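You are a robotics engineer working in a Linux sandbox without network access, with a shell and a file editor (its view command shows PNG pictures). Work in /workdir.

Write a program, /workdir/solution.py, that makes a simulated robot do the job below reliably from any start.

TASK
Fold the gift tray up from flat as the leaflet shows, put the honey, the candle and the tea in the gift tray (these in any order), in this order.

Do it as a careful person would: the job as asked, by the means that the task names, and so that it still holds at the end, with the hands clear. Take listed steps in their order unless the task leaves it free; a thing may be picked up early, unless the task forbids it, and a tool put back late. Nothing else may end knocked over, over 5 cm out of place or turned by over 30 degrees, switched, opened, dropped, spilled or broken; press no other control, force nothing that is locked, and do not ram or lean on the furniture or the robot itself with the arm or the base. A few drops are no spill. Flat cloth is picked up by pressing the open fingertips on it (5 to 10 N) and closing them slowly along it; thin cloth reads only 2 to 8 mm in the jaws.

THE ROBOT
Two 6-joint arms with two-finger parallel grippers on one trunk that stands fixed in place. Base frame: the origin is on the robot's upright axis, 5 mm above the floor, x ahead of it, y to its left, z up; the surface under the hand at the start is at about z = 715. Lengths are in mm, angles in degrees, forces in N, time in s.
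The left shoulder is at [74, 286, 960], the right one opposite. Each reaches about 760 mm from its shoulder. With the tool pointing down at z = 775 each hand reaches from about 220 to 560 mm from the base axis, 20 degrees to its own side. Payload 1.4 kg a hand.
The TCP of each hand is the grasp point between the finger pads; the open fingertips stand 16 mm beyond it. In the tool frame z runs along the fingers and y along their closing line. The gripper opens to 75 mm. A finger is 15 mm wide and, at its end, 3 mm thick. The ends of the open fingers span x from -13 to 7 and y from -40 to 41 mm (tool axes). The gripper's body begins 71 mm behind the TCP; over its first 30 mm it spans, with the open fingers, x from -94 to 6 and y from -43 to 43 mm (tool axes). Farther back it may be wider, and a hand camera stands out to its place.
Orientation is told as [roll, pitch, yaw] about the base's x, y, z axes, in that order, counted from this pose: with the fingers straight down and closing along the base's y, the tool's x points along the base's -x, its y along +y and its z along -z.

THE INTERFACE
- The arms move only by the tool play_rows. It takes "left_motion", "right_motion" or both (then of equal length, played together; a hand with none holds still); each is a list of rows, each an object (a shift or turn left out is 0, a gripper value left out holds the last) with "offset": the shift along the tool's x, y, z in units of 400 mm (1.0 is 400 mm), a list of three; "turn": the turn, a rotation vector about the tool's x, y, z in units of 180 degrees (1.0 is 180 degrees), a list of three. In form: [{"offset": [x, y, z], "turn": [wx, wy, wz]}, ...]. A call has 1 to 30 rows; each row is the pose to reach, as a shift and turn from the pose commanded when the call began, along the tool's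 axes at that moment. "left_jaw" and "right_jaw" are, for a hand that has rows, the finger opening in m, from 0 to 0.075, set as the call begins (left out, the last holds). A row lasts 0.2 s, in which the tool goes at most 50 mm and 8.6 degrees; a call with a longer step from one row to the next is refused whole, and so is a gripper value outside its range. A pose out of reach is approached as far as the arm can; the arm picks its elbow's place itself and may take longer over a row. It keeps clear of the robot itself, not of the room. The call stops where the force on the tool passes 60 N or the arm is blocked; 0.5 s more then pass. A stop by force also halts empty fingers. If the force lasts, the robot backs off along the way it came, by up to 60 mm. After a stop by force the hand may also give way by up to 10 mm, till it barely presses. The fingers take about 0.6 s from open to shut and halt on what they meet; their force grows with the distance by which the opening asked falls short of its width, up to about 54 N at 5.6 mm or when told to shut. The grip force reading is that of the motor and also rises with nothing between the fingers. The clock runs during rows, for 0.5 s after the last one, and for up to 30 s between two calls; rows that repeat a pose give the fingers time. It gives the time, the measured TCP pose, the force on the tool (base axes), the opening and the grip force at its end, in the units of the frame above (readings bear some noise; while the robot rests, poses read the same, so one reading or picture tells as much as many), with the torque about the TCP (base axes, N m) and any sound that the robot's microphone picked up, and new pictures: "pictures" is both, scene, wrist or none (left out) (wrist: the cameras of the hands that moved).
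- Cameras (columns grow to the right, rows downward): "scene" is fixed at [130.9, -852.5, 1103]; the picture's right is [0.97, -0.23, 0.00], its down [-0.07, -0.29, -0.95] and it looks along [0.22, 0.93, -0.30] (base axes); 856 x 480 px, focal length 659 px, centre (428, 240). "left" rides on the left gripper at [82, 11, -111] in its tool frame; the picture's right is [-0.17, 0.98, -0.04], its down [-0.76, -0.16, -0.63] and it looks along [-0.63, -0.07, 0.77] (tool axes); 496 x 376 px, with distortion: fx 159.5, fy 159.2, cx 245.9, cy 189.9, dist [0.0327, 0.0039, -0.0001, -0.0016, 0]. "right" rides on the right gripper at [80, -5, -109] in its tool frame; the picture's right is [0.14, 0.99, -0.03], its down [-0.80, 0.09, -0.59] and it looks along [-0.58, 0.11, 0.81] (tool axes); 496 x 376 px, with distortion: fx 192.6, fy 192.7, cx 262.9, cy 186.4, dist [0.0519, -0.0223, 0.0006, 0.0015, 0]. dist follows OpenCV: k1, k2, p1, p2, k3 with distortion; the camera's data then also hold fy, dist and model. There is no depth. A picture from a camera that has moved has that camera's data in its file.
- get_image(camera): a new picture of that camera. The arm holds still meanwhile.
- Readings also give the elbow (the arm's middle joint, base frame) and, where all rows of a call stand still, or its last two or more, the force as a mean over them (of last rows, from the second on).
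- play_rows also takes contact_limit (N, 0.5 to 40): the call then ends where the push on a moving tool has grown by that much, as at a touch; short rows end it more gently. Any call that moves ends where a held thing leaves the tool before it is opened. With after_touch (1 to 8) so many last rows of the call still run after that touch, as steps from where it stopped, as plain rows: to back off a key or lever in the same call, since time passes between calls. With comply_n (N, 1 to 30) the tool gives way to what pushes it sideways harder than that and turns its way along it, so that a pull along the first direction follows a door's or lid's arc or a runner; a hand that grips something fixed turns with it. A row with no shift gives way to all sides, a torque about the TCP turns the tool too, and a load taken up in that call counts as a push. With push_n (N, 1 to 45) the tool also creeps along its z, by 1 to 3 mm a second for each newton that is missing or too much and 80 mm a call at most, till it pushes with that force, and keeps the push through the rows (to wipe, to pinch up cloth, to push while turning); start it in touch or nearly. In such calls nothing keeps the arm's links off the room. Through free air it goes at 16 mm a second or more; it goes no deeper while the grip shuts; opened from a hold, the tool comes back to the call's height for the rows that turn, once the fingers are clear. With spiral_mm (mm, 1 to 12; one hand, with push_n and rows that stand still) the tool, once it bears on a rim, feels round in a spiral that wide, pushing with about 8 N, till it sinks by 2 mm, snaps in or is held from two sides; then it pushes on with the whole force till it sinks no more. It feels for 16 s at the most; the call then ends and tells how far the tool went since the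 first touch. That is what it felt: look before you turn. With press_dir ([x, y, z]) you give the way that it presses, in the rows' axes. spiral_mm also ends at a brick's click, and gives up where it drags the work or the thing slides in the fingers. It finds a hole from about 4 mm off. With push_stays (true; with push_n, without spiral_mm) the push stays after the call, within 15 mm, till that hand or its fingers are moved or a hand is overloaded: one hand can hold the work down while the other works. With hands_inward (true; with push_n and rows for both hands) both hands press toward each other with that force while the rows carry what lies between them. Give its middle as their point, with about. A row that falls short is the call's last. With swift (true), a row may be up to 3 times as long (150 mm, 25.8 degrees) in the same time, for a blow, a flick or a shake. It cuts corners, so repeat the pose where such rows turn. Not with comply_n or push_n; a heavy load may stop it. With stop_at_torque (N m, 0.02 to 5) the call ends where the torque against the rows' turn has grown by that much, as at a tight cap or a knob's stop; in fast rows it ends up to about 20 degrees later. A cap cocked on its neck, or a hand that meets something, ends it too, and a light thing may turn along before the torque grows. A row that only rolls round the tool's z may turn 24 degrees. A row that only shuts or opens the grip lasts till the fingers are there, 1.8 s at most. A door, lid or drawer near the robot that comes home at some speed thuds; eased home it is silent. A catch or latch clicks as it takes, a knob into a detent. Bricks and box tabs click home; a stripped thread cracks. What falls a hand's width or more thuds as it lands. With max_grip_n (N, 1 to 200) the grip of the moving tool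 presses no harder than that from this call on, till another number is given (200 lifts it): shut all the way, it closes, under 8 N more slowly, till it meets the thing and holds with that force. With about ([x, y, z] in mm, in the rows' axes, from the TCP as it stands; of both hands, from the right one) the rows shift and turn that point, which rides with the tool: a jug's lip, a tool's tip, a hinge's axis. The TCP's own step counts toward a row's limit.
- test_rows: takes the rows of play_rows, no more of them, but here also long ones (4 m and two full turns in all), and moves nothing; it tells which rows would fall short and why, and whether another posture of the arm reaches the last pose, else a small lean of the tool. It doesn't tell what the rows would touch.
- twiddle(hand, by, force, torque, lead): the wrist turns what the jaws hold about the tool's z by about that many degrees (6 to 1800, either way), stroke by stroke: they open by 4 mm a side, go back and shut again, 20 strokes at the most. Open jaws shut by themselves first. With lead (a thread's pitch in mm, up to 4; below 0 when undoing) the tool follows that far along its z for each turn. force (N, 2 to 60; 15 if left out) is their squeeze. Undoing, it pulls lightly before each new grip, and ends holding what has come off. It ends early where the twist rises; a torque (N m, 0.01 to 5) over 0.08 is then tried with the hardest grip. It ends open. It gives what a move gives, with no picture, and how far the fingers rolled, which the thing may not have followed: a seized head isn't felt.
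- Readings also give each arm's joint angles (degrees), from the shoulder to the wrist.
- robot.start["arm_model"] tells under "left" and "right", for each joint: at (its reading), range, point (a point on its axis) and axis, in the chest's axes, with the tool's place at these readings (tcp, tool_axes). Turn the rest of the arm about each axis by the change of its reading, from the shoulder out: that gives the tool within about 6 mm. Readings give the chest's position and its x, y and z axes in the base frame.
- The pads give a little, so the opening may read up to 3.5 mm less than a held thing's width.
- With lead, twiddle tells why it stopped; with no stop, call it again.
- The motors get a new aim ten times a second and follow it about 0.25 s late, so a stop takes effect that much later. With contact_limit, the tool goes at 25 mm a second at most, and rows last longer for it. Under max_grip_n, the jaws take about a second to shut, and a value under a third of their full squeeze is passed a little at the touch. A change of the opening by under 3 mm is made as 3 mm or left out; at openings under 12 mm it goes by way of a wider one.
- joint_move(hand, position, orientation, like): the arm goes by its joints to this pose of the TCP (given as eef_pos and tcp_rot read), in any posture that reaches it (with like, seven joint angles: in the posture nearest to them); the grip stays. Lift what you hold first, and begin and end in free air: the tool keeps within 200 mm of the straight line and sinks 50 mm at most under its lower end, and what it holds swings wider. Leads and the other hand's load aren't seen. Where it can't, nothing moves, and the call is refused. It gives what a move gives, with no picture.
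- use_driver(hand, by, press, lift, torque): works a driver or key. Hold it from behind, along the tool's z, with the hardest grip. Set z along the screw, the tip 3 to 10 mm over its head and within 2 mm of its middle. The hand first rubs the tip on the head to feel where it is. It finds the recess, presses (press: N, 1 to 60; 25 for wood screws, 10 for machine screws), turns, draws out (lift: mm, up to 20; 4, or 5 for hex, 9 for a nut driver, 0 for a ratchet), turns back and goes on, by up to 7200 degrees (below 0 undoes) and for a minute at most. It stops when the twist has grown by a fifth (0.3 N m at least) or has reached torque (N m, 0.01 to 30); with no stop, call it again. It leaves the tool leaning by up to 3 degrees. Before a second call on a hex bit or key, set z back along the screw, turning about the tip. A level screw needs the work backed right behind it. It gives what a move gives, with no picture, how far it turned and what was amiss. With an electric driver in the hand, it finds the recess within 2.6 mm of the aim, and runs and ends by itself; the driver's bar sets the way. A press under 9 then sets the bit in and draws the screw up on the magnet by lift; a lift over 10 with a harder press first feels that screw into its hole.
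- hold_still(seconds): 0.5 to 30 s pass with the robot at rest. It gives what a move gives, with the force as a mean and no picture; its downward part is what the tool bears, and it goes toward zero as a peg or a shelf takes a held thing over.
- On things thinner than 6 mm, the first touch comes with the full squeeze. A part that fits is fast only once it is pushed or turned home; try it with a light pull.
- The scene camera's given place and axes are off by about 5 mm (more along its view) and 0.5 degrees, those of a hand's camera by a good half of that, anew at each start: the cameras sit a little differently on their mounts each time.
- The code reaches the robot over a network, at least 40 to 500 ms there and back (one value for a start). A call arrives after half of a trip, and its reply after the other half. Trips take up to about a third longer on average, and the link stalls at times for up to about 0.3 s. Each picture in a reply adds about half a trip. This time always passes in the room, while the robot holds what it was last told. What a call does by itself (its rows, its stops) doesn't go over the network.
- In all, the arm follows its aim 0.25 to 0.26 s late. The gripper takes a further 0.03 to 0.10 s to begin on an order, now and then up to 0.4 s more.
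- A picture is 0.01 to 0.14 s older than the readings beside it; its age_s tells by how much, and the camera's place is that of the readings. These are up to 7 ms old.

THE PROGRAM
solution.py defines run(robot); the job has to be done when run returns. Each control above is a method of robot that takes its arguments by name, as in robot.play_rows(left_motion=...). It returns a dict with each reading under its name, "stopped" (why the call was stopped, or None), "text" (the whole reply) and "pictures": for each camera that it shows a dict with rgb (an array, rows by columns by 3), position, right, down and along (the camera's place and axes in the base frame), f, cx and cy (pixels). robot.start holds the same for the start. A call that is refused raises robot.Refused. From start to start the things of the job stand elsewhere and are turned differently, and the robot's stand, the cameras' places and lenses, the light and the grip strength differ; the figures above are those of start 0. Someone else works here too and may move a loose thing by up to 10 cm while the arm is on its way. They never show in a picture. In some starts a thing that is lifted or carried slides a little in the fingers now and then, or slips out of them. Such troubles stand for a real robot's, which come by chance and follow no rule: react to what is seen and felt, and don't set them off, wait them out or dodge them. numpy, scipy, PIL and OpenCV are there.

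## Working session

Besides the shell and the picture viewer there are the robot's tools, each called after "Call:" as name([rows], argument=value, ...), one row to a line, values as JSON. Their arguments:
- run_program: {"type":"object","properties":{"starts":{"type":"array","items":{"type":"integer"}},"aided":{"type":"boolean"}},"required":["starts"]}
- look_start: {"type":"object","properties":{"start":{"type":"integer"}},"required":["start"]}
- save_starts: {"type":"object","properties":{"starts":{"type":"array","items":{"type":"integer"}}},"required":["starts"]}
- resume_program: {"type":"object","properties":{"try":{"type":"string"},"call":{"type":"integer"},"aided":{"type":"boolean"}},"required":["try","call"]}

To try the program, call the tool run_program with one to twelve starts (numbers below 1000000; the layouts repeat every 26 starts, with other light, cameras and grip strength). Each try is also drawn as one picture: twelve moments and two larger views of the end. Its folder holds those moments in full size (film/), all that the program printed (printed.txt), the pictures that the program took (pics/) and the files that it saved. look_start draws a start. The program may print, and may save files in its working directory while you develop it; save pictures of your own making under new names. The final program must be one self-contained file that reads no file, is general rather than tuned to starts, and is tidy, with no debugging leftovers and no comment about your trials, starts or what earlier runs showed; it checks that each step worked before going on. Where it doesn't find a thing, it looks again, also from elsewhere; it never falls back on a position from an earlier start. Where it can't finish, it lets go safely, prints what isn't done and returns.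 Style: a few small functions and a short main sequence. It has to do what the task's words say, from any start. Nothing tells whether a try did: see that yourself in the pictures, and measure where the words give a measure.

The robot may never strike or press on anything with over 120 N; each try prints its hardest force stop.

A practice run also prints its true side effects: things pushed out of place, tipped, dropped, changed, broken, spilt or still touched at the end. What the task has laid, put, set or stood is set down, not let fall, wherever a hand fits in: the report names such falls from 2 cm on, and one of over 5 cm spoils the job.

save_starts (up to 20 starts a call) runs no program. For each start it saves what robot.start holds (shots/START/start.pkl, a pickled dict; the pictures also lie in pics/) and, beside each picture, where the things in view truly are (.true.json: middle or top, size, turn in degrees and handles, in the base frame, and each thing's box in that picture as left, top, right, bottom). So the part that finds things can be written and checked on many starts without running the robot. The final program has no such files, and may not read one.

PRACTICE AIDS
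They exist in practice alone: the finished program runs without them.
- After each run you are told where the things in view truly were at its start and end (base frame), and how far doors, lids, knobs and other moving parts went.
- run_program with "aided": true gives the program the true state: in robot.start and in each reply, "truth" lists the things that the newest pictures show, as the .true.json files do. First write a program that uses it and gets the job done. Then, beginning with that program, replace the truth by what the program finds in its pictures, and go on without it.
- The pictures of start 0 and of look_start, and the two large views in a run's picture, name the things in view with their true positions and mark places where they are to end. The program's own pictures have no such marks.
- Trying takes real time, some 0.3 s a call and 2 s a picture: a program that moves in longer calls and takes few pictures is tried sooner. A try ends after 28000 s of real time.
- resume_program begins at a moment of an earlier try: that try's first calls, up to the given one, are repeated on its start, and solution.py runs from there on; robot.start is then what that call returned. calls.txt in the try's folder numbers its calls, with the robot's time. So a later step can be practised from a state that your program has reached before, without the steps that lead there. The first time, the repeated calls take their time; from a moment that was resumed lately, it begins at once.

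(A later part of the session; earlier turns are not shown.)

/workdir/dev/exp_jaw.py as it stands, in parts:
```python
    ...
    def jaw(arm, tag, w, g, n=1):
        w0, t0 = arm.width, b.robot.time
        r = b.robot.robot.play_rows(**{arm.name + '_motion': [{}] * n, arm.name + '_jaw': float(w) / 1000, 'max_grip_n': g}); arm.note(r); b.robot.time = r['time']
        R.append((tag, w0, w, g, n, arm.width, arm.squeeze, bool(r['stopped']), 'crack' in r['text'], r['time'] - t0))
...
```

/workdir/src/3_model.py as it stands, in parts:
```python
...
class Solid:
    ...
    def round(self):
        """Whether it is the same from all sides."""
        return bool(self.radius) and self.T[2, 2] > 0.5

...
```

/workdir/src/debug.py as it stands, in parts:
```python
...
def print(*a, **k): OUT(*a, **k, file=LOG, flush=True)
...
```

```bash
cd /workdir && cat src/6_strokes.py src/7_fold.py
```

```text
# ---------------------------------------------------------------- strokes

def astride(H, x, y, z, roll, width, heading, tilt):
    """The hand closing across the crease H, its inner fingertip at (x, y, z), rolled inwards about the crease."""
    return H @ pose((x, y, z), (0, roll, 0)) @ hand((-width / 2, 0, abs(tilt) / 10), heading, (0, tilt))


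def land(T, width, force, height=90, aside=(0, 0, 0)):
    """Come down on T, from a little aside, and bear on it."""
    above = pose(aside) @ T
    return [Key(raised(above, height), width), Key(raised(above, 40), width, rest=0, speed=80),
            Key(raised(above, 9), width, rest=0, speed=80), Key(raised(T, 7), width, exact=True),
            Key(raised(T, -2), width, speed=25), Key(raised(T, -2), width, -4 * UP),
            Key(raised(T, -2), width, -force * UP, rest=2)]


def hold_stroke(spot, tray):
    """Bear on the base at one end and brace it against the hand that works at the other."""
    keys = land(tray.T @ spot, 0, 32)
    return keys + [Key(keys[-1].T, 0, keys[-1].push[:3] - 3 * np.sign(spot[1, 3]) * tray.T[:3, 1])]


def drag_stroke(route, spot, heading, tilt, tray):
    """Bear on the base and drag the tray along the route; this shifts it but cannot turn it."""
    grip, way = hand((0, spot, 3), heading, (tilt, 0)), (route[-1] - tray.T)[:3, 3]
    slide = [Key(T @ grip, 0, 1.8 * way / norm(way) - 7 * UP, rest=0) for T in route]
    return land(tray.T @ grip, 0, 6) + slide + [Key(slide[-1].T, rest=3), Key(raised(slide[-1].T, 90), speed=100)]


def wall_stroke(name, spot, heading, tilt, roll, tray):
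    """Pin the base with one finger, press the wall's edge with the other and roll the wall up with the hand.

    A flat wall needs a firm grip; the base is then pinned close to the crease, which catches the finger if it slides.
    """
    H, angle, length = tray.hinge(name), tray.angles[name], 53.5
    out, up, flat = length * cos(angle), length * sin(angle), angle < 10
    inset, force = 2.5 if flat else min(50, 72 - out), 32
    shut = dict(jaw=max(13, inset * cos(roll) + 3 - inset * sin(roll) * np.tan(np.radians(75 - roll))),
                grip=34 if flat else 12)

    def at(a, width, z=-0.5):
        return astride(H, inset, spot, z, a, width, heading, tilt)

    def pinned(a, width, share=1, **how):
        """share moves the load from the outer finger (-1) to the inner one (1)."""
        moment = force * width * cos(a) / 2 - np.interp(width, (20, 70), (250, 60))
        return Key(at(a, width), width, np.r_[-force * UP, H[:3, 1] * share * moment], speed=18, **how)

    def span(a):
        rise = np.clip((up + inset * sin(a)) / length, 0, 0.75)
        return min(out + inset, length * np.sqrt(1 - rise ** 2) + inset * cos(a))

    if flat:
        keys = land(at(-3, 63, 1.5), 63, force, 80) + [pinned(-3, 54, -0.2)]
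    else:
        keys = land(at(-3, 75, 1.5), 75, force, 80, H[:3, 0] * min(0, 62 - out - inset))
    keys += [pinned(-3, span(0), 0.7, rest=3, **shut), pinned(1, span(0), rest=3 * flat, **shut)]
    keys += [pinned(a, span(a), rest=8 * (a == roll), **shut) for a in range(8, roll + 1, 8)]
    keys += [Key(at(a, 75), 75, -10 * UP, rest=a == 0) for a in (roll, roll / 2, 0)]
    return keys + [Key(keys[-1].T, 75), Key(raised(keys[-1].T, 80), 75, speed=100)]


def crease_stroke(name, spot, heading, tilt, roll, tray):
    """Press a wall far over with one finger, till the other meets the base, so that it springs back to upright."""
    H, span = tray.hinge(name), 13.5 / sin(roll)

    def key(angle, radius, lean=roll, width=span, force=0, height=0, **how):
        x, _, z = apply(pose(turn=(0, angle, 0)), (-radius, 0, -1.5)) + apply(pose(turn=(0, lean, 0)), (width, 0, 0))
        push = 3.5 * bool(force) * H[:3, 0] - force * UP
        return Key(astride(H, x, spot, z + height, lean, width, heading, tilt), width, push, **how)

    come = [key(40, 50, 0, 65, height=58), key(40, 50, 0, 65), key(80, 35, 12)]
    press = [key(105, 36, force=1), key(118, 39, force=4), key(130, 40, force=8), key(142, 40, force=15),
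             key(155, 40, force=32, rest=20, speed=18), key(150, 40, force=8), key(120, 38)]
    return come + press + come[::-1]


def grip_stroke(name, route, spot, heading, tilt, tray):
    """Take a standing wall by its faces and move the tray along the route with it."""
    def at(T, angle, radius=37):
        wall = T @ PANELS[name].hinge @ pose(turn=(0, angle, 0))
        return wall @ pose((-radius, spot, 0), (0, -90, 0)) @ hand((0, 0, 0), heading, (0, tilt))

    angle, shut = min(90, tray.angles[name] + 5), dict(jaw=0, grip=18)
    first, last = at(tray.T, angle), at(route[-1], angle)
    keys = [Key(at(tray.T, angle, 100), 45), Key(first, 45, exact=True), Key(first, 3, rest=3, **shut)]
    keys += [Key(at(T, angle), 3, rest=0, **shut) for T in route] + [Key(last, 3, **shut)]
    return keys + [Key(last, 50), Key(raised(last, -8), 30), Key(raised(last, 32), 30), Key(raised(last, 32), rest=2)]


def ear_stroke(name, heading, swivel, lean, tray):
    """Sweep an ear far round its crease with the shut fingers, so that it springs back to square."""
    H, angle, up = tray.hinge(name), tray.angles[name], np.sign(PANELS[name].corners[0, 1])
    low = fingers(0)[fingers(0)[:, 2] > -30]

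    def at(a, off=0):
        s = (a + 25) / 181
        T = tray.T @ hand((0, 0, 0), heading + up * swivel * s, lean + 12 * s * (H[:3, 2] @ tray.T[:3, :2]))
        E = H @ pose(turn=(0, a, 0))
        bulge = (low[:, :3] @ T[:3, :3].T @ E[:3, 2] + low[:, 3]).max()
        T[:3, 3] = apply(E, (-48, up * np.interp(a, (0, 65, 90, 150), (12, 26, 24, 14)), -1.5 - off - bulge))
        return T

    keys = [Key(raised(at(angle, 10), 70)), Key(at(angle, 10))]
    keys += [Key(at(a), rest=10 * (a == 156)) for a in np.linspace(angle, 156, 9)]
    return keys + [Key(at(115), rest=0), Key(at(78)), Key(raised(at(78), 65))]


def nudge_stroke(outer, spot, heading, tilt, roll, tray):
    """Slide the shut fingers along the table against the far edge of a flat end flap and curl it up by friction."""
    H, flat = tray.hinge(outer), tray.bent(dict.fromkeys(family(outer), 0))

    def at(a, off=0, z=0):
        E = flat.bent(dict(zip(family(outer), a * np.array([0.2, 0.4, 0.4])))).frame(family(outer)[-1])
        edge = apply(inv(H) @ E, (-52.2 - off, 0, 0))
        return astride(H, edge[0], spot, edge[2] + z, min(roll, 24 - a / 2.5), 5, heading, tilt)

    def push(a):
        """Hard and flat at first, so that the edge does not slip off the finger."""
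        return (H @ pose(turn=(0, a * min(1, a / 36), 0)))[:3, :3] @ (max(8, 14 - a / 6), 0, 0.8 + a / 30)

    keys = [Key(at(0, 7, 90)), Key(at(0, 7, 45), rest=0), Key(at(0, 7, 6), exact=True),
            Key(at(0, 7, -2), push=-3 * UP, speed=25), Key(at(0, 0, -2), push=H[:3, :3] @ (13, 0, -3), rest=2)]
    keys += [Key(at(a), push=push(a), rest=7 * (a == 84), speed=25 if a < 30 else 40) for a in range(12, 85, 12)]
    return keys + [Key(at(84, 25)), Key(at(0, 30, 110), rest=3)]


def hoist_stroke(outer, heading, tilt, roll, tray):
    """Take the upright far half of an end flap by its faces and draw the near half up with it."""
    H, start = tray.hinge(outer), np.clip(tray.curl(outer) - 90, -25, roll)
    spot = apply(inv(H) @ tray.frame(family(outer)[-1]), (-26, 0, 0))

    def key(share, width, back=0, force=0, **how):
        angle, lean = np.array([tray.angles[outer], start]) * (1 - share) + np.array([95, roll]) * share
        x, _, z = spot if share == 0 else (30 * sin(lean) - 55 * cos(angle), 0, 30 * cos(lean) + 55 * sin(angle))
        T = astride(H, x, 0, z, lean, 0, heading, tilt) @ pose((0, 0, -back))
        return Key(T, width, H[:3, :3] @ (force * sin(angle), 0, force * cos(angle)), **how)

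    keys = [key(0, 45, 60), key(0, 45, exact=True), key(0, 3, rest=3, jaw=0, grip=18)]
    keys += [key(share, 3, 0, 3, rest=8 * (share == 1), jaw=0, grip=18) for share in (0.2, 0.4, 0.6, 0.8, 1)]
    return keys + [key(0.55, 3, jaw=0, grip=18), key(0.55, 45), key(0.55, 45, 45)]


def prop_stroke(name, spot, heading, tilt, tray):
    """Pin the base with one finger and with the other draw a wall that has come to lean outwards back to upright."""
    def at(width, force=0, height=0, **how):
        T = astride(tray.hinge(name), 18, spot, 1.5 + height, 9, width, heading, tilt)
        return Key(T, width, -force * UP, **how)

    keys = land(at(62).T, 62, 10, 80) + [at(width, 10, -2) for width in (52, 42, 34)]
    return keys + [at(25, 10, -2, jaw=22, grip=4, rest=3), at(36, 10, -2), at(36), at(50, height=10), at(50, height=80)]


# Rows of the strokes astride an end: x, z, roll, width, inward push, downward push.
TUCK = [(37, 40, -12, 46), (36, 20, 0, 42), (25, 12, 0, 28), (27, 10, 16, 39)]
WRING = [(23, 11, 16, 34), (18, 12, 8, 25), (10, 13, 0, 12), (9, 12, 8, 15, 0, 5), (9, 12, 14, 20, 0, 9),
         (9, 12, 18, 23, 0, 10), (9, 12, 18, 23)]


def end_keys(H, heading, tilt, rounds):
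    """Keys from rounds of (rows, rows of a wring, grip); the rounds after the first are spare.

    A wring rolls the shut jaws inwards, which draws the inner wall down till its tabs snap into their slots.
    """
    def key(x, z, roll, width=0, inward=0, down=0, **how):
        T = astride(H, x, 0, z, roll, width, heading, tilt)
        return Key(T, width, inward * H[:3, 0] - down * UP, exact=z == 4, **how)

    keys = []
    for i, (rows, wring, grip) in enumerate(rounds):
        keys += [key(*row, spare=i > 0) for row in rows]
        keys += [key(*row, jaw=0, grip=grip, rest=2, spare=i > 0) for row in wring]
        keys += [key(15, wring[-1][1] + 1, 6, 28, spare=i > 0)]
    return keys + [key(41, 15, 0, 75), key(41, 90, 0, 75)]


def end_stroke(outer, heading, tilt, lean, tray):
    """Scoop a lifted end flap upright, pushing close to its top crease; bend it over the ears, tuck it in, wring it."""
    scoop = [(-122, 85, -12), (-122, 45, -12), (-122, 4, -12), (-102, 5, -20), (-82, 26, -lean), (-67, 37, -lean),
             (-60, 12, -lean, 0, 2.5, 0.5), (-52, 28, -lean, 0, 2.2, 1.2), (-36, 46, -28, 15, 1.2, 1.2),
             (-20, 57, -28, 30, 2, 0.5), (0, 63, -28, 45, 3)]
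    over = [(11, 74, -28, 54), (24, 70, -26, 54), (33, 56, -20, 45)]
    return end_keys(tray.hinge(outer), heading, tilt, [(scoop + over + TUCK, WRING, 28), ([], WRING[2:], 45)])


def force_stroke(outer, heading, tilt, lean, roll, height, tray):
    """Raise an end that has sprung open again and press its top down; wring it hard near the top, then low down."""
    scoop = [(-100, 85, -12), (-100, 45, -12), (-100, 4, -12), (-72, 6, -lean), (-50, 6, -lean), (-42, 20, -45),
             (-31, 34, -50)]
    over = [(-13, 55, -50, 55), (4, 76, -50, 55), (28, 74, -44, 48), (29, 66, -50, 48, 4)]
    press = [(20, 50, -50, width, 11, down) for width, down in ((27, 6), (27, 20), (27, 35), (21, 35), (21, 12))]
    tuck = [(21, 54, -50, 36, 3), (24, 42, -25, 29, 2), (19, height, 0, 27)]
    wring = [(9, height, a, 10 + a / 3, 0, 0.9 * a) for a in np.linspace(0, roll, 5)] + [(9, height, roll, 16, 0, 9)]
    return end_keys(tray.hinge(outer), heading, tilt, [(scoop + over + press + tuck, wring, 200), (TUCK, WRING, 45)])


def seat_stroke(outer, heading, tilt, tray):
    """Press on the top of a shut end, so that its tabs go right home."""
    T = tray.hinge(outer) @ hand((6, 0, 56), heading, (0, tilt))
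    return land(T, 0, 27, 60) + [Key(raised(T, -2), push=-27 * UP, rest=8), Key(T), Key(raised(T, 60))]


# ---------------------------------------------------------------- plans: lists of (clearance, arm, stroke)

TILTS = (0, 10, -10, 20, -20)
SPOTS = (0, 35, -35, 70, -70)


def plan_wall(bench, name, tray):
    variants = product(bench.arms, SPOTS, (90, -90), TILTS[:1 if tray.angles[name] < 5 else 5], (40, 32))
    options = [(abs(spot) / 600 + abs(tilt) / 50 - roll / 30, arm,
                partial(wall_stroke, name, spot, heading, tilt, roll)) for arm, spot, heading, tilt, roll in variants]
    return [bench.choose(options, tray, family(name))]


def with_holder(bench, arm, options, tray, skip, swing=()):
    """Have the other arm hold the base down at its own end, clear of the working arm and of the balls in swing."""
    holder = bench.other(arm)
    places = product(((0, 0), (0, -12), (20, -24), (-25, 0)), ((62, 0), (62, 12), (55, 24)), range(-90, 61, 30))
    spots = [hand((x, y * holder.side, 3 + np.hypot(back, lean) / 7), heading * holder.side, (back, lean * holder.side))
             for (x, back), (y, lean), heading in places]
    holds = [(2 * norm(T[:2, 2]) + abs(apply(T, (-22, 0, -55))[0]) / 80 - 0.6 * holder.bears_on(tray.T @ T),
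              holder, partial(hold_stroke, T)) for T in spots]
    spot = min(spots, key=lambda T: apply(T, (-45, 0, -180)) @ (0.3, -holder.side, 0))  # the one most out of the way
    for _ in range(2):
        job = bench.choose(options, tray, skip, holder.balls(tray.T @ spot, 0))
        swept = [arm.balls(key.T, key.width) for key in job[2](tray)]
        hold = bench.choose(holds, tray, (), np.vstack([*swept, *swing]))
        spot = hold[2].args[0]
        if job[0] > 0.7:
            break
    return [hold, job]


def plan_crease(bench, name, tray):
    def plan(arm):
        own = arm.side * PANELS[name].hinge[1, 1]
        options = [(spot / 300 + abs(tilt) / 50 - roll / 60, arm,
                    partial(crease_stroke, name, own * spot, heading, tilt, roll))
                   for spot, heading, tilt, roll in product((45, 65, 85), (90, -90), TILTS, (22, 16))]
        return with_holder(bench, arm, options, tray, family(name), swing)

    edge = np.linspace((-53.5, -100, 0), (-53.5, 100, 0), 21)
    swing = [(*p, -8) for a in range(95, 156, 12) for p in apply(tray.bent({name: a}).frame(name), edge)]
    return max(map(plan, bench.arms), key=ease)


def plan_ear(bench, name, tray):
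    end, wall, _ = name.split()
    arm, sense = bench.arms[end == "right"], np.sign(PANELS[name].corners[0, 1])
    leans = [(0, 0)] + [(size, way) for size in (12, 24) for way in range(0, 360, 45)]
    options = []
    for heading, swivel, (size, way) in product(arm.side * np.arange(0, 136, 15), (0, 45), leans):
        angles = np.array([0, 30, 156, 156])
        askew = heading + sense * (swivel * angles / 156 - angles) - (0 if wall == "front" else 180)
        leading = np.maximum(0, cos(askew) - 0.15).sum()  # the fingers' sloping side should trail
        options.append((size / 100 + swivel / 600 + leading / 4, arm,
                        partial(ear_stroke, name, heading, swivel, size * np.array([cos(way), sin(way)]))))
    return with_holder(bench, arm, options, tray, [name])


def plan_nudge(bench, outer, tray):
    arm = bench.arms["right" in outer]
    options = [(abs(spot) / 200 + abs(tilt) / 25 - roll / 20, arm,
                partial(nudge_stroke, outer, spot, heading, tilt, roll))
               for spot, heading, tilt, roll in product((0, 10, -10), (90, -90), TILTS, (8, 0))]
    return with_holder(bench, arm, options, tray, family(outer))


def plan_hoist(bench, outer, tray):
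    arm = bench.arms["right" in outer]
    options = [(abs(tilt) / 50 - roll / 60, arm, partial(hoist_stroke, outer, heading, tilt, roll))
               for heading, tilt, roll in product((90, -90), TILTS, (20, 10, 0))]
    return with_holder(bench, arm, options, tray, family(outer))


def plan_prop(bench, name, tray):
    options = [(abs(tilt) / 50 + abs(spot) / 300, arm, partial(prop_stroke, name, spot, heading, tilt))
               for arm, spot, heading, tilt in product(bench.arms, SPOTS[:3], (90, -90), TILTS)]
    return [bench.choose(options, tray, [name])]


def plan_end(bench, outer, tray):
    arm, variants = bench.arms["right" in outer], list(product((90, -90), TILTS, (42, 35, 28)))
    if tray.curl(outer) < 68 and tray.angles[outer] < 20:
        options = [(abs(tilt) / 50 - lean / 40, arm, partial(end_stroke, outer, heading, tilt, lean))
                   for heading, tilt, lean in variants]
    else:
        height = (39, 43, 36, 46)[sum(stroke.func is force_stroke for _, stroke in bench.failed) % 4]
        options = [(abs(tilt) / 50 - lean / 40 - roll / 16, arm,
                    partial(force_stroke, outer, heading, tilt, lean, roll, height))
                   for (heading, tilt, lean), roll in product(variants, (24, 18))]
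    return with_holder(bench, arm, options, tray, [name for name in PANELS if arm.name in name])


def plan_seat(bench, outer, tray):
    options = [(abs(tilt) / 50 + abs(turn) / 100, arm, partial(seat_stroke, outer, heading + turn, tilt))
               for arm, heading, turn, tilt in product(bench.arms, (0, 180), (0, 25, -25), TILTS[:3])]
    return [bench.choose(options, tray, PANELS)]


def plan_move(bench, route, tray):
    """Move the tray by a standing wall, or else by dragging it."""
    if tray.standing():
        options = [(abs(spot) / 600 + abs(tilt) / 70, arm, partial(grip_stroke, wall, route, spot, heading, tilt))
                   for wall, arm, spot, heading, tilt in product(tray.standing(), bench.arms, SPOTS, (90, -90), TILTS)]
        return [bench.choose(options, tray, PANELS)]
    options = [(abs(spot) / 200 + abs(tilt) / 60, arm, partial(drag_stroke, route, spot, heading, tilt))
               for arm, spot, heading, tilt in product(bench.arms, (0, 40, -40), range(-90, 91, 30), (0, -15, -30))]
    return [bench.choose(options, tray)]


def ease(plan):
    return min(clearance for clearance, _, _ in plan)


def awkwardness(T):
    """How far a pose of the tray is from the one that both arms reach best."""
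    return norm(((T[0, 3] - 385) / 40, T[1, 3] / 150, bearing(T[:3, 0]) / 14))


def routes(bench):
    """Ways to unlike poses on which the tray touches nothing and stays on the table, the handiest first."""
    tray = bench.tray
    rim, body = (apply(inv(tray.T), tray.rim(names)) for names in (PANELS, WALLS))

    def room(T):
        balls = np.c_[apply(T, rim * (1, 1, 0.4)), np.zeros(len(rim))]
        on_table = (apply(T, body) @ bench.brink[:3]).min() + bench.brink[3]
        return np.array([thing.gap(balls) for thing in bench.things.values()] + [on_table + 18])

    moves = sorted(product((-15, 0, 15), (-20, 0, 20), (-6, 0, 6) if tray.standing() else (0,)), key=np.count_nonzero)
    found, seen = [((0, 0, 0), [tray.T], np.minimum(room(tray.T) - 2, 18))], {(0, 0, 0)}
    for (x, y, a), route, needed in found:
        for cell in [(x + dx, y + dy, a + da) for dx, dy, da in moves]:
            if cell not in seen and abs(cell[0]) <= 135 and abs(cell[1]) <= 180 and abs(cell[2]) <= 54:
                seen.add(cell)
                T = pose((*cell[:2], 0)) @ tray.T @ pose(turn=(0, 0, cell[2]))
                gaps = room(T)
                if (gaps >= needed).all():
                    found.append((cell, route + [T], np.maximum(needed, np.minimum(gaps - 4, 12))))
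    given = []
    for cell, route, _ in sorted(found, key=lambda f: awkwardness(f[1][-1]) + norm(f[0][:2]) / 150):
        if all((np.abs(np.subtract(cell, other)) > (20, 25, 7)).any() for other in given):
            given.append(cell)
            yield route


# ---------------------------------------------------------------- folding

def make(bench, arm, stroke):
    """Go to a stroke's start, look at the tray from there and make the stroke."""
    planned = bench.tray.T
    bench.release(arm)
    bench.travel(arm, stroke(bench.tray)[0])
    bench.failed.append((arm, stroke))
    track(bench, arm)
    if steps(planned, bench.tray.T, 22, 7) > 1:
        bench.failed.pop()
        raise Setback("the tray has moved")
    keys = stroke(bench.tray)
    arm.follow(keys)
    bench.failed.pop()
    for _ in range(3):
        if arm.width > 1 and not keys[-1].width:  # the card clings to a pad: set it down again
            arm.follow(keys[-5:])


def perform(bench, plan, worked=None):
    """Carry out a plan, the other hand holding the tray or at rest, and look at the result."""
    if ease(plan) < 0:
        raise Setback("there is no room for the hands")
    _, arm, stroke = plan[-1]
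    other, bench.unseen, before = bench.other(arm), (arm, worked), bench.tray.curl(worked)
    if len(plan) == 1:
        bench.park(other)
    elif not other.bears_on(plan[0][2](bench.tray)[-1].T):
        bench.park(arm)
        make(bench, other, plan[0][2])
    make(bench, arm, stroke)
    (track if stroke.func in (nudge_stroke, prop_stroke) else inspect)(bench, arm, worked)
    bench.unseen = None
    if worked and bench.tray.curl(worked) < before + 4:
        bench.failed.append((arm, stroke))


def take_stock(bench):
    """Free the hands after a stop, and see what a stroke that broke off has done."""
    bench.recover()
    if bench.unseen:
        (arm, worked), bench.unseen = bench.unseen, None
        bench.park(arm)
        bench.park(bench.other(arm))
        inspect(bench, arm, worked)


def centre(bench):
    """Move the tray to where both arms reach it best."""
    for route in islice(routes(bench), 4):
        if awkwardness(route[-1]) < awkwardness(bench.tray.T) - 0.6:
            plan = plan_move(bench, route, bench.tray)
            if ease(plan) > 0.2:
                return perform(bench, plan)


def plan_room(bench, planner, now):
    """A move of the tray after which a plan comes out with more ease than now, or None."""
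    best, choice = max(0, now + 0.15), None
    for route in islice(routes(bench), 80 if now < 0 else 25):
        score = ease(planner(bench.tray.moved(route[-1])))
        if score > best:
            move = plan_move(bench, route, bench.tray)
            if ease(move) > 0:
                best, choice = score, move
        if best > 0.55:
            break
    return choice


def work(bench, planner, name):
    """Work on a panel, moving the tray first if the hands lack room."""
    planner = partial(planner, bench, name)
    plan = planner(bench.tray)
    move = plan_room(bench, planner, ease(plan)) if ease(plan) < TIGHT else None
    if move:
        perform(bench, move)
        plan = planner(bench.tray)
    perform(bench, plan, name)


def repeat(bench, step, done, tries, what):
    """Do step until done() tells that it has worked."""
    for _ in range(tries):
        try:
            take_stock(bench)
            if done():
                return
            step()
        except (Setback, bench.robot.Refused) as trouble:
            print("Trying again to %s: %s" % (what, trouble))
    if not done():
        raise GivenUp(what)


def attempt(bench, step, *args):
    """Try a step that helps, but that the job can do without."""
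    for _ in range(2):
        with suppress(Setback, bench.robot.Refused):
            take_stock(bench)
            return step(bench, *args)


def fold(bench, planner, name, wanted, least, tries):
    """Work on a panel till it stays at the angle wanted; with each try a little less will do, down to least."""
    demands = iter(np.linspace(wanted, least, tries + 1))
    repeat(bench, partial(work, bench, planner, name), lambda: bench.tray.angles[name] >= next(demands), tries,
           "fold the " + name)


def open_ends(bench):
    """An end is shut once its two tabs have clicked and it stays upright."""
    for outer, tabs in bench.tabs.items():
        if bench.tray.angles[outer] < 72:
            bench.tabs[outer] = 0
        elif tabs >= 2:
            bench.tray = bench.tray.bent({name: 90 for name in PANELS if name.startswith(outer.split()[0])})
    return [outer for outer, tabs in bench.tabs.items() if tabs < 2]


def close_end(bench, turns):
    """Lift an end flap and roll it over. The ends take turns, since a shut end holds the walls up for the other."""
    def lifted():
        return bench.tray.rim(family(outer))[:, 2].max() > bench.tray.T[2, 3] + 17

    def clicks():
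        return sum(arm.clicks for arm in bench.arms)

    outer = next(outer for outer in turns if outer in open_ends(bench))
    for wall in WALLS if len(open_ends(bench)) == 2 else ():  # the ears of a leaning wall stand in the flap's way
        plan = plan_prop(bench, wall, bench.tray)
        if ease(plan) > 0:
            perform(bench, plan)
    if not lifted():
        work(bench, plan_nudge, outer)
    if bench.tray.angles[outer] < 15 and bench.tray.curl(outer) > 68:
        work(bench, plan_hoist, outer)
    if lifted():
        before = clicks()
        try:
            work(bench, plan_end, outer)
            if clicks() < before + 2 and bench.tray.angles[outer] > 72:
                work(bench, plan_seat, outer)
            bench.tabs[outer] += 0.7  # staying upright after three rounds counts as much as the two clicks
        finally:
            bench.tabs[outer] += clicks() - before


def seat_end(bench, outer):
    perform(bench, plan_seat(bench, outer, bench.tray))


def fold_tray(bench):
    """As the leaflet shows: the long walls up, their ears in, each end flap up, over and down into its slots."""
    for wall in sorted(WALLS, key=lambda wall: -ease(plan_wall(bench, wall, bench.tray))):
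        fold(bench, plan_wall, wall, 56, 52, 12)
        attempt(bench, centre)
    for wall in WALLS:
        fold(bench, plan_crease, wall, 87, 78, 5)
    for ear in (name for name in PANELS if "ear" in name):
        fold(bench, plan_ear, ear, 70, 60, 5)
    turns = cycle(list(bench.tabs))
    repeat(bench, partial(close_end, bench, turns), lambda: not open_ends(bench), 14, "close both ends")
    bench.tray = bench.tray.bent(dict.fromkeys(PANELS, 90))
    attempt(bench, centre)
    for outer in bench.tabs:
        attempt(bench, seat_end, outer)
```

```bash
cd /workdir && ls -t dev | head -20; for f in dev/exp_tea.py dev/exp_tea2.py dev/exp_tea3.py dev/exp_tea4.py dev/exp_tea5.py; do echo "## $f"; cat $f | cut -c1-220; done; diff src_bak_0920/2_arm.py src/2_arm.py; sed -n '/def close_on/,/def settle/p' src_bak_0625/2_arm.py
```

```text
exp_tea6.py
exp_short.py
exp_tea5.py
exp_tea4.py
exp_tea3.py
exp_tea2.py
exp_loop.py
exp_tea.py
exp_jaw.py
e.py
exp_again.py
exp_wring.py
exp_seat.py
exp_topple.py
exp_pack.py
exp_ends.py
exp_wall4.py
exp_wall3.py
exp_walls.py
exp_wall.py
## dev/exp_tea.py
def experiment(b):
    b.recover(); survey(b)
    for name in ['tea'] * 4 + ['honey', 'candle']:
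        try:
            round_up(b); arm, pick = take(b, name); held = pick[-1]; w, g = arm.width, arm.squeeze
            arm.follow([Key(pose((20, 20, 20), (0, 0, 0)) @ held.T, held.width, load=held.load, speed=150), held])
            out = ['GRIP %s est %.1f w %.1f g %.1f then %.1f %.1f z %.1f' % (name, held.width, w, g, arm.width, arm.squeeze, b.robot.truth[name]['centre'][2] - arm.here()[2, 3])]
            arm.follow([Key(pick[-2].T, held.width, load=held.load)])
            for k in range(7 if name == 'tea' else 2):
                arm.play([(arm.goal, arm.push)], Key(arm.target(), arm.width + 3 + k % 3)); arm.close_on(held.width, GRIPS[name]); out.append('%.1f/%.1f' % (arm.width, arm.squeeze))
            print(*out); arm.follow(pick[-2::-1]); b.things[name] = b.astray.pop(name)
        except Setback as e:
            print('Trying', e); b.recover()
## dev/exp_tea2.py
def experiment(b):
    def jaw(arm, w, g=200, n=1):
        t0 = b.robot.time
        r = b.robot.robot.play_rows(**{arm.name + '_motion': [{}] * n, arm.name + '_jaw': float(w) / 1000, 'max_grip_n': g}); arm.note(r); b.robot.time = r['time']
        print('J %.1f>%.1f/%.1f(%.1f)%s%s' % (w, arm.width, arm.squeeze, r['time'] - t0, ' STOP' * bool(r['stopped']), ' CRACK' * ('crack' in r['text'])))
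        if 'crack' in r['text']: raise Setback('over')
    def close_on(s, width, force):
        jaw(s, 47.5)
        while s.squeeze < 0.45 and s.width > 43: jaw(s, s.width + 3); jaw(s, s.width - 4)
        w = s.width
        for over in [2] * 8 + [3] * 8 + [4] * 4 + [5] * 3 + [6, 6, 7, 7, 8, 9, 10]:
            jaw(s, w + 4); jaw(s, w - over)
        raise Setback('over')
    Arm.close_on = close_on
    with suppress(Setback): take(b, 'tea')
## dev/exp_tea3.py
def experiment(b):
    R = []; rng = np.random.default_rng(0)
    def jaw(arm, w, g=200, rows=[{}]):
        t0, w0 = b.robot.time, arm.width
        r = b.robot.robot.play_rows(**{arm.name + '_motion': rows, arm.name + '_jaw': float(w) / 1000, 'max_grip_n': g}); arm.note(r); b.robot.time = r['time']
        if r['stopped']: arm.take_up()
        return w0, w, arm.width, arm.squeeze, bool(r['stopped']), 'crack' in r['text'], r['time'] - t0
    MOVE = [{'offset': [0, 0, 0.6 / 400]}, {}]
    V = [(4, 200, [{}]), (3, 200, [{}]), (4, 200, MOVE), (4, 10, [{}]), (3, 5, [{}]), (3, 1, [{}])]
    def close_on(s, width, force):
        T = s.target(); jaw(s, 30); jaw(s, 46.7)
        for block, roll in enumerate((0, 3, -3, 1.5)):
            s.follow([Key(T @ pose(turn=(roll, 0, 0)), 46.7, exact=True)])
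            for i in range(72):
                v, k = i % 6, (0, 1, 1, 2)[i // 6 % 4]; m, g, rows = V[v]
                jaw(s, 44.7); jaw(s, 36.7 - k + m)
                R.append((block, v, k, *jaw(s, s.width - m, g, rows)))
        pickle.dump(R, open('jaw.pkl', 'wb')); jaw(s, 70)
        raise Setback('over')
    Arm.close_on = close_on
    with suppress(Setback): take(b, 'tea')
## dev/exp_tea4.py
def experiment(b):
    R = []
    def jaw(arm, w, g=200, rows=[{}]):
        t0, w0 = b.robot.time, arm.width
        r = b.robot.robot.play_rows(**{arm.name + '_motion': rows, arm.name + '_jaw': float(w) / 1000, 'max_grip_n': g}); arm.note(r); b.robot.time = r['time']
        if r['stopped']: arm.take_up()
        return w0, w, arm.width, arm.squeeze, bool(r['stopped']), 'crack' in r['text'], r['time'] - t0
    def touch(s, w):
        for _ in range(60):
            w -= 0.35; jaw(s, w + 4); jaw(s, w)
            if s.squeeze > 0.55: break
        print('touch', w, s.width, s.squeeze); return w + 0.4
    def close_on(s, width, force):
        w0 = touch(s, 44.5); cracks = 0
        plan = [(d, 200) for d in (0.5, 0.8, 2.2, 1.9) for _ in range(14)] + [(d, g) for _ in range(10) for d in (0.6, 0.9, 1.2, 1.5, 1.8, 2.1) for g in (200, 3)]
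        for d, g in plan:
            jaw(s, w0 - d + 4)
            r = jaw(s, w0 - d, g); R.append((cracks, d, g, *r))
            if r[5]:
                cracks += 1; w0 = touch(s, w0 - 3)
        pickle.dump(R, open('jaw.pkl', 'wb')); jaw(s, 70)
        raise Setback('over')
    Arm.close_on = close_on
    with suppress(Setback): take(b, 'tea')
## dev/exp_tea5.py
def experiment(b):
    R = []
    def jaw(arm, w, g=200, rows=[{}]):
        t0, w0 = b.robot.time, arm.width
        r = b.robot.robot.play_rows(**{arm.name + '_motion': rows, arm.name + '_jaw': float(w) / 1000, 'max_grip_n': g}); arm.note(r); b.robot.time = r['time']
        if r['stopped']: arm.take_up(); print('STOP', r['stopped'])
        return w0, w, arm.width, arm.squeeze, bool(r['stopped']), 'crack' in r['text'], r['time'] - t0
    def touch(s, w):
        for _ in range(60):
            w -= 0.3; jaw(s, w + 4); jaw(s, w)
            if s.squeeze > 0.55: break
        print('touch', w, s.width, s.squeeze); return w + 0.3
    def close_on(s, width, force):
        for _ in range(3): jaw(s, 0, 20); w = s.width; jaw(s, w + 8)
        w0 = touch(s, w + 4)
        for rep in range(6):
            for g, a, d in product((200, 3, 1), (4, 7), (0.4, 0.8, 1.2, 1.6, 2.0, 2.5, 3.0, 99)):
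                if d == 99 and g == 200: continue
                jaw(s, w0 - d + a if d < 99 else w0 + a - 3)
                R.append((a, d, g, *jaw(s, max(0, w0 - d), g)))
            jaw(s, w0 + 5); w0 = touch(s, w0 + 1.5)
        pickle.dump(R, open('jaw.pkl', 'wb')); jaw(s, 70)
        raise Setback('over')
    Arm.close_on = close_on
    with suppress(Setback): take(b, 'honey')
231,232c231,232
<         The jaws make no move under 3 mm, so for a light grip they feel their way in finer steps by opening in between.
<         From the first faint touch they go straight to a steady hold, since they snatch at what they barely hold.
---
>         The jaws make no move under 3 mm, so for a light grip they gain a millimetre at a time by opening in between.
>         They are asked for no more than just makes them do so, since the squeeze grows with what is asked.
236,240c236,239
<             if force < 5 and order < width + 9:
<                 order -= 1.7 if self.squeeze > 0.35 else 0.5
<                 self.set_jaws(max(self.width + 3, order + 3.5))
<             else:
<                 order = min(order - 0.5, self.width - 3)
---
>             fine = force < 5 and self.width < width + 9
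>             order = min(order - 0.1, self.width - (0.4 if fine else 3))
>             if fine:
>                 self.set_jaws(self.width + 3)
    def close_on(self, width, force):
        """Close step by step on a thing about this wide till the grip passes force; one go would crush a carton.

        The jaws make no move under 3 mm, so for a light grip they gain a millimetre at a time by opening in between.
        """
        for _ in range(40):
            for change in (3, -4) if force < 5 and self.width < width + 10 else (-3,):
                self.play([(self.goal, self.push)], Key(self.target(), self.width + change))
            if self.squeeze > force:
                return
            if self.width < width - 12:
                break
        self.adrift = True
        raise Setback("there is nothing between the fingers")

    def holds(self):
        """Whether a thing is in the jaws; a light grip takes a few readings, or closing a little, to tell."""
        for key in (None, None, Key(self.target(), self.width - 3)):
            if self.squeeze < 0.55:
                self.play([(self.goal, self.push)], key)
        return self.squeeze > 0.55

    def settle(self):
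```

```bash
cd /workdir && ls runs/*/jaw.pkl; python3 - <<'E'
import pickle,glob
for f in sorted(glob.glob('runs/*/jaw.pkl')):
    R=pickle.load(open(f,'rb')); print(f,len(R),R[0])
E
grep -h touch runs/13[5-9]*/log.txt | head -40
```

```text
runs/126_start54/jaw.pkl
runs/134_start79/jaw.pkl
runs/135_start79/jaw.pkl
runs/136_start79/jaw.pkl
runs/126_start54/jaw.pkl 1120 ('open', 0.0, 60.118216247002565, 200, 1, 60.2, 0.0, False, False, 1.4000000000000057)
runs/134_start79/jaw.pkl 288 (0, 0, 0, 40.8, 36.8, 36.7, 0.0, False, False, 1.1000000000001364)
runs/135_start79/jaw.pkl 176 (0, 0.5, 200, 46.2, 41.94999999999999, 42.4, 1.3, False, False, 1.0)
runs/136_start79/jaw.pkl 276 (4, 0.4, 200, 48.6, 44.30000000000003, 44.6, 0.7, False, False, 5.7999999999999545)
touch 42.04999999999999 42.1 2.1
touch 36.299999999999976 36.5 2.2
touch 44.400000000000034 44.6 2.2
touch 44.700000000000045 44.6 0.9
touch 44.70000000000006 44.3 1.4
touch 44.40000000000008 44.3 1.2
touch 44.40000000000009 44.3 0.8
touch 44.400000000000105 44.3 0.9
touch 43.50000000000013 44.0 4.7
```

```bash
cd /workdir && python3 - <<'E'
import pickle,collections
R=pickle.load(open('runs/135_start79/jaw.pkl','rb'))
G=collections.OrderedDict()
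for cr,d,g,w0,w,ww,sq,st,c,t in R: G.setdefault((cr,g,round(w,2)),[]).append('%.1f/%.1f%s'%(ww,sq,'C'*c+'S'*st))
for k in sorted(G): print(k,' '.join(G[k]))
R=pickle.load(open('runs/136_start79/jaw.pkl','rb'))
G=collections.OrderedDict()
for a,d,g,w0,w,ww,sq,st,c,t in R: G.setdefault((g,a,d),[]).append('%.1f>%.1f/%.1f%s'%(w,ww,sq,'C'*c+'S'*st))
for k in sorted(G):
    if k[1]==4: print(k,' '.join(G[k]))
E
```

```text
(0, 200, 41.95) 42.4/1.3 41.0/8.3 42.1/0.1C
(1, 3, 34.6) 33.2/0.0 35.1/0.1 35.4/0.0 32.7/0.1 34.8/0.0 32.7/0.1 35.1/0.0 32.9/0.0 35.1/0.0 35.6/0.0
(1, 3, 34.9) 33.2/0.1 33.2/0.1 33.5/0.0 35.6/0.1 35.6/0.1 35.6/0.1 35.1/0.1 32.9/0.0 33.2/0.0 35.4/0.0
(1, 3, 35.2) 35.9/0.0 36.2/0.1 33.5/0.1 33.5/0.0 35.6/0.1 35.6/0.0 33.2/0.1 35.9/0.1 36.2/0.1 33.2/0.1
(1, 3, 35.5) 35.9/0.0 36.2/0.1 36.5/0.0 33.5/0.1 35.6/0.1 33.8/0.0 36.2/0.0 34.0/0.0 36.2/0.0 36.2/0.0
(1, 3, 35.8) 34.0/0.0 34.0/0.1 34.3/0.1 36.7/0.0 36.7/0.1 36.7/0.1 34.3/0.0 36.7/0.0 34.0/0.2 34.3/0.1
(1, 3, 36.1) 37.0/0.1 34.0/0.1 34.3/0.0 34.6/0.0 36.7/0.1 36.7/0.0 36.2/0.0 34.3/0.1 37.0/0.1 34.3/0.1
(1, 200, 34.5) 35.1/0.1 35.1/0.0 35.1/0.0 35.1/0.0 35.1/0.0 35.1/0.0 35.1/0.1 35.1/0.1 35.1/0.0 35.1/0.0 35.1/0.0 35.1/0.0 35.1/0.2 35.1/0.0
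(1, 200, 34.6) 34.0/0.1 34.0/0.0 34.3/0.0 34.6/0.1 34.8/0.0 34.8/0.1 34.3/0.1 34.8/0.1 34.3/0.1 34.3/0.2
(1, 200, 34.8) 35.1/0.1 35.1/0.1 35.1/0.0 35.1/0.0 35.1/0.0 35.1/0.0 35.1/0.1 35.1/0.2 35.1/0.0 35.1/0.1 35.1/0.1 35.1/0.0 35.1/0.0 35.1/0.1
(1, 200, 34.9) 35.1/0.0 35.1/0.1 34.3/0.0 34.6/0.1 34.8/0.1 34.8/0.0 35.1/0.0 34.8/0.0 35.1/0.0 34.3/0.0
(1, 200, 35.2) 35.1/0.1 35.1/0.0 35.4/0.0 35.6/0.0 34.8/0.0 34.8/0.1 35.1/0.0 34.8/0.1 35.1/0.1 35.1/0.1
(1, 200, 35.5) 35.1/0.0 35.1/0.0 35.4/0.1 35.6/0.0 35.6/0.1 35.6/0.0 35.1/0.1 35.9/0.0 35.1/0.1 35.1/0.1
(1, 200, 35.8) 35.9/0.1 36.2/0.1 35.4/0.2 35.6/0.2 35.6/0.1 35.6/0.1 36.2/0.0 35.9/0.0 35.9/0.0 36.2/0.1
(1, 200, 35.9) 35.9/0.1 35.9/0.1 35.9/0.0 35.9/0.0 35.9/0.1 35.9/0.1 35.9/0.0 35.9/0.0 35.9/0.0 35.9/0.0 35.9/0.0 35.9/0.1 35.9/0.0 35.9/0.1
(1, 200, 36.1) 35.9/0.0 36.2/0.1 36.2/0.0 36.5/0.2 35.6/0.1 35.6/0.1 36.2/0.2 36.2/0.1 35.9/0.0 36.2/0.0
(1, 200, 36.2) 35.4/9.4 35.9/0.1 35.9/0.2 35.9/0.1 35.9/0.1 35.9/0.3 35.9/0.1 35.9/0.0 35.9/0.0 35.9/0.0 35.9/0.1
(1, 4, 0.4) 44.3>44.3/10.6 44.6>45.4/0.1 44.6>45.1/0.1 44.3>44.0/10.6 44.3>44.0/10.6 44.3>44.0/11.1
(1, 4, 0.8) 43.9>43.5/53.5S 44.2>44.0/11.1 44.2>44.3/0.9 43.9>44.0/11.1 43.9>44.0/11.2 43.9>44.3/1.2
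(1, 4, 1.2) 43.5>44.3/5.5 43.8>43.5/53.5S 43.8>43.5/53.4S 43.5>44.3/1.7 43.5>44.3/0.9 43.5>43.5/56.0S
(1, 4, 1.6) 43.1>44.6/1.5 43.4>44.3/5.8 43.4>44.3/5.9 43.1>44.0/22.4 43.1>44.0/6.0 43.1>44.0/5.9
(1, 4, 2.0) 42.7>44.0/21.9 43.0>44.3/1.1 43.0>44.3/1.0 42.7>44.3/0.6 42.7>44.3/0.7 42.7>44.0/21.5
(1, 4, 2.5) 42.2>44.3/22.0 42.5>44.3/5.9 42.5>44.3/5.7 42.2>44.0/5.9 42.2>44.0/5.3 42.2>44.0/5.5
(1, 4, 3.0) 41.7>44.3/5.7 42.0>44.0/21.0 42.0>44.0/21.6 41.7>44.0/21.6 41.7>44.0/4.2 41.7>44.0/6.0
(1, 4, 99) 0.0>44.3/5.9 0.0>44.3/6.0 0.0>44.3/6.0 0.0>44.0/5.9 0.0>44.0/5.0 0.0>44.0/6.3
(3, 4, 0.4) 44.3>45.1/0.1 44.6>44.3/6.4 44.6>44.3/6.9 44.3>44.8/0.1 44.3>44.8/0.0 44.3>44.8/0.0
(3, 4, 0.8) 43.9>43.7/55.2 44.2>44.0/11.1 44.2>44.0/10.1 43.9>44.8/0.1 43.9>44.8/0.0 43.9>44.8/0.1
(3, 4, 1.2) 43.5>44.0/21.9 43.8>43.5/53.7S 43.8>44.0/10.7 43.5>43.5/54.7S 43.5>43.5/55.7S 43.5>43.5/56.3S
(3, 4, 1.6) 43.1>44.3/6.6 43.4>44.3/6.5 43.4>44.3/6.3 43.1>44.0/21.8 43.1>44.0/6.1 43.1>44.0/6.2
(3, 4, 2.0) 42.7>44.3/6.2 43.0>44.3/6.3 43.0>44.0/22.0 42.7>44.0/15.3 42.7>44.0/6.5 42.7>44.0/22.3
(3, 4, 2.5) 42.2>44.0/22.5 42.5>44.3/5.9 42.5>44.3/6.6 42.2>44.0/6.3 42.2>44.0/5.8 42.2>44.0/6.6
(3, 4, 3.0) 41.7>44.3/5.8 42.0>44.3/5.9 42.0>44.3/6.4 41.7>44.0/6.4 41.7>44.0/5.8 41.7>44.0/7.5
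(3, 4, 99) 0.0>44.3/6.5 0.0>44.3/5.6 0.0>44.3/6.5 0.0>44.0/6.5 0.0>44.0/5.6 0.0>44.0/6.8
(200, 4, 0.4) 44.3>44.6/0.7 44.6>44.6/0.3 44.6>44.6/0.1 44.3>44.3/0.4 44.3>44.3/0.5 44.3>44.3/0.4
(200, 4, 0.8) 43.9>44.3/4.5 44.2>44.6/0.1 44.2>44.6/0.2 43.9>44.3/4.9 43.9>44.3/0.5 43.9>44.3/0.1
(200, 4, 1.2) 43.5>44.3/5.6 43.8>44.3/4.5 43.8>44.3/4.6 43.5>44.3/5.5 43.5>44.0/4.6 43.5>44.0/4.8
(200, 4, 1.6) 43.1>44.3/12.0 43.4>44.3/6.0 43.4>44.3/6.0 43.1>44.0/6.2 43.1>44.0/7.6 43.1>44.0/6.5
(200, 4, 2.0) 42.7>44.3/11.2 43.0>44.0/11.7 43.0>44.0/11.8 42.7>44.0/16.9 42.7>44.0/16.2 42.7>44.0/16.8
(200, 4, 2.5) 42.2>44.0/17.0 42.5>44.0/11.4 42.5>44.0/11.7 42.2>44.0/17.3 42.2>44.0/11.9 42.2>44.0/12.0
(200, 4, 3.0) 41.7>44.0/21.7 42.0>44.0/17.0 42.0>44.0/17.0 41.7>44.0/22.7 41.7>44.0/17.3 41.7>44.0/16.9
```

```bash
cd /workdir && cat dev/exp_jaw.py; python3 - <<'E'
import pickle,collections,numpy as np
R=pickle.load(open('runs/126_start54/jaw.pkl','rb'))
print(collections.Counter((r[0],r[3],r[4]) for r in R))
for r in R[:48]: print(r[0],r[1],'%.2f'%r[2],r[3],r[4],'->',r[5],'d %.1f'%(r[5]-r[1]),r[6])
R=pickle.load(open('runs/134_start79/jaw.pkl','rb'))
G=collections.OrderedDict()
for b,v,k,w0,w,ww,sq,st,c,t in R:
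    if b==0: G.setdefault((v),[]).append('%.1f%+.1f/%.1f%s'%(w0,ww-w0,sq,'C'*c+'S'*st))
for k in sorted(G): print(k,' '.join(G[k]))
E
```

```text
def experiment(b):
    b.recover(); survey(b); rng = np.random.default_rng(1); R = []
    def jaw(arm, tag, w, g, n=1):
        w0, t0 = arm.width, b.robot.time
        r = b.robot.robot.play_rows(**{arm.name + '_motion': [{}] * n, arm.name + '_jaw': float(w) / 1000, 'max_grip_n': g}); arm.note(r); b.robot.time = r['time']
        R.append((tag, w0, w, g, n, arm.width, arm.squeeze, bool(r['stopped']), 'crack' in r['text'], r['time'] - t0))
    a = b.arms[1]; b.park(a)
    for i in range(160):
        jaw(a, 'open', rng.uniform(55, 65), 200); jaw(a, 'free', a.width - rng.uniform(0.5, 10), (3, 200)[i % 2])
    def close_on(s, width, force):
        for i in range(400):
            jaw(s, 'open', rng.uniform(45, 49), 200); jaw(s, 'hit', 43 - rng.uniform(0, 6), (3, 200, 1.5, 3)[i % 4], (1, 1, 1, 3)[i % 4])
        pickle.dump(R, open('jaw.pkl', 'wb')); jaw(s, 'open', 70, 200)
        raise Setback('over')
    Arm.close_on = close_on
    with suppress(Setback): take(b, 'tea')
Counter({('open', 200, 1): 560, ('hit', 3, 1): 100, ('hit', 200, 1): 100, ('hit', 1.5, 1): 100, ('hit', 3, 3): 100, ('free', 3, 1): 80, ('free', 200, 1): 80})
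open 0.0 60.12 200 1 -> 60.2 d 60.2 0.0
free 60.2 50.67 3 1 -> 50.2 d -10.0 0.0
open 50.2 56.44 200 1 -> 56.2 d 6.0 0.1
free 56.2 46.69 200 1 -> 47.1 d -9.1 0.0
open 47.1 58.12 200 1 -> 58.1 d 11.0 0.1
free 58.1 53.58 3 1 -> 54.1 d -4.0 0.0
open 54.1 63.28 200 1 -> 63.3 d 9.2 0.1
free 63.3 58.91 200 1 -> 59.3 d -4.0 0.1
open 59.3 60.50 200 1 -> 59.3 d 0.0 0.1
free 59.3 58.54 3 1 -> 59.3 d 0.0 0.2
open 59.3 62.54 200 1 -> 62.1 d 2.8 0.1
free 62.1 56.49 200 1 -> 56.2 d -5.9 0.0
open 56.2 58.30 200 1 -> 59.3 d 3.1 0.0
free 59.3 51.31 3 1 -> 50.2 d -9.1 0.1
open 50.2 58.03 200 1 -> 58.1 d 7.9 0.1
free 58.1 53.29 200 1 -> 53.2 d -4.9 0.0
open 53.2 56.34 200 1 -> 56.2 d 3.0 0.0
free 56.2 51.87 3 1 -> 50.2 d -6.0 0.1
open 50.2 57.03 200 1 -> 57.2 d 7.0 0.2
free 57.2 54.21 200 1 -> 54.1 d -3.1 0.0
open 54.1 62.50 200 1 -> 62.1 d 8.0 0.0
free 62.1 58.94 3 1 -> 59.3 d -2.8 0.1
open 59.3 59.85 200 1 -> 59.3 d 0.0 0.0
free 59.3 49.48 200 1 -> 49.2 d -10.1 0.0
open 49.2 64.62 200 1 -> 64.2 d 15.0 0.0
free 64.2 56.81 3 1 -> 55.1 d -9.1 0.1
open 55.1 60.41 200 1 -> 60.0 d 4.9 0.0
free 60.0 56.87 200 1 -> 57.2 d -2.8 0.1
open 57.2 56.61 200 1 -> 57.2 d 0.0 0.0
free 57.2 47.49 3 1 -> 48.1 d -9.1 0.0
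open 48.1 60.16 200 1 -> 60.0 d 11.9 0.1
free 60.0 58.40 200 1 -> 60.0 d 0.0 0.1
open 60.0 61.23 200 1 -> 60.0 d 0.0 0.1
free 60.0 52.12 3 1 -> 50.9 d -9.1 0.0
open 50.9 61.13 200 1 -> 61.0 d 10.1 0.1
free 61.0 51.79 200 1 -> 52.1 d -8.9 0.0
open 52.1 55.40 200 1 -> 54.9 d 2.8 0.0
free 54.9 49.38 3 1 -> 48.8 d -6.1 0.1
open 48.8 59.59 200 1 -> 59.9 d 11.1 0.1
free 59.9 58.81 200 1 -> 59.9 d 0.0 0.1
open 59.9 61.41 200 1 -> 59.9 d 0.0 0.1
free 59.9 51.30 3 1 -> 50.0 d -9.9 0.0
open 50.0 60.93 200 1 -> 61.0 d 11.0 0.1
free 61.0 58.03 200 1 -> 58.0 d -3.0 0.0
open 58.0 63.40 200 1 -> 62.9 d 4.9 0.0
free 62.9 57.56 3 1 -> 56.8 d -6.1 0.1
open 56.8 60.11 200 1 -> 59.9 d 3.1 0.1
free 59.9 52.25 200 1 -> 51.9 d -8.0 0.0
0 40.8-4.1/0.0 39.7-3.8/0.1 39.7-3.8/0.0 38.9-4.1/0.0 40.8-4.1/0.0 39.7-3.8/0.0 39.7-3.8/0.0 38.9-4.1/0.0 40.8-4.1/0.0 39.7-3.8/0.1 39.7-3.8/0.1 38.9-4.1/0.1
1 39.7-3.0/0.0 38.9-3.0/0.0 38.9-3.0/0.1 37.8-3.0/0.1 39.7-3.0/0.0 38.9-3.0/0.0 38.9-3.0/0.1 37.8-3.0/0.0 39.7-3.0/0.0 38.9-3.0/0.0 38.9-3.0/0.0 37.8-3.0/0.0
2 40.8-4.1/0.0 39.7-3.8/0.0 39.7-3.8/0.0 38.9-4.1/0.1 40.8-4.1/0.1 39.7-3.8/0.1 39.7-3.8/0.1 38.9-4.1/0.0 40.8-4.1/0.1 39.7-3.8/0.0 39.7-3.8/0.1 38.9-4.1/0.0
3 40.8-3.0/0.0 39.7-3.8/0.0 39.7-3.8/0.1 38.9-3.0/0.0 40.8-3.0/0.1 39.7-3.0/0.1 39.7-3.8/0.2 38.9-4.1/0.0 40.8-3.0/0.0 39.7-3.0/0.1 39.7-3.8/0.1 38.9-4.1/0.1
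4 39.7-3.8/0.0 38.9-3.0/0.1 38.9-3.0/0.0 37.8-4.0/0.1 39.7-3.0/0.1 38.9-3.0/0.0 38.9-3.0/0.1 37.8-3.0/0.1 39.7-3.8/0.0 38.9-3.0/0.0 38.9-3.0/0.0 37.8-3.0/0.0
5 39.7-3.0/0.0 38.9-4.1/0.0 38.9-3.0/0.0 37.8-3.0/0.0 39.7-3.0/0.1 38.9-3.0/0.0 38.9-4.1/0.1 37.8-3.0/0.0 39.7-3.8/0.1 38.9-4.1/0.0 38.9-3.0/0.2 37.8-4.0/0.2
```

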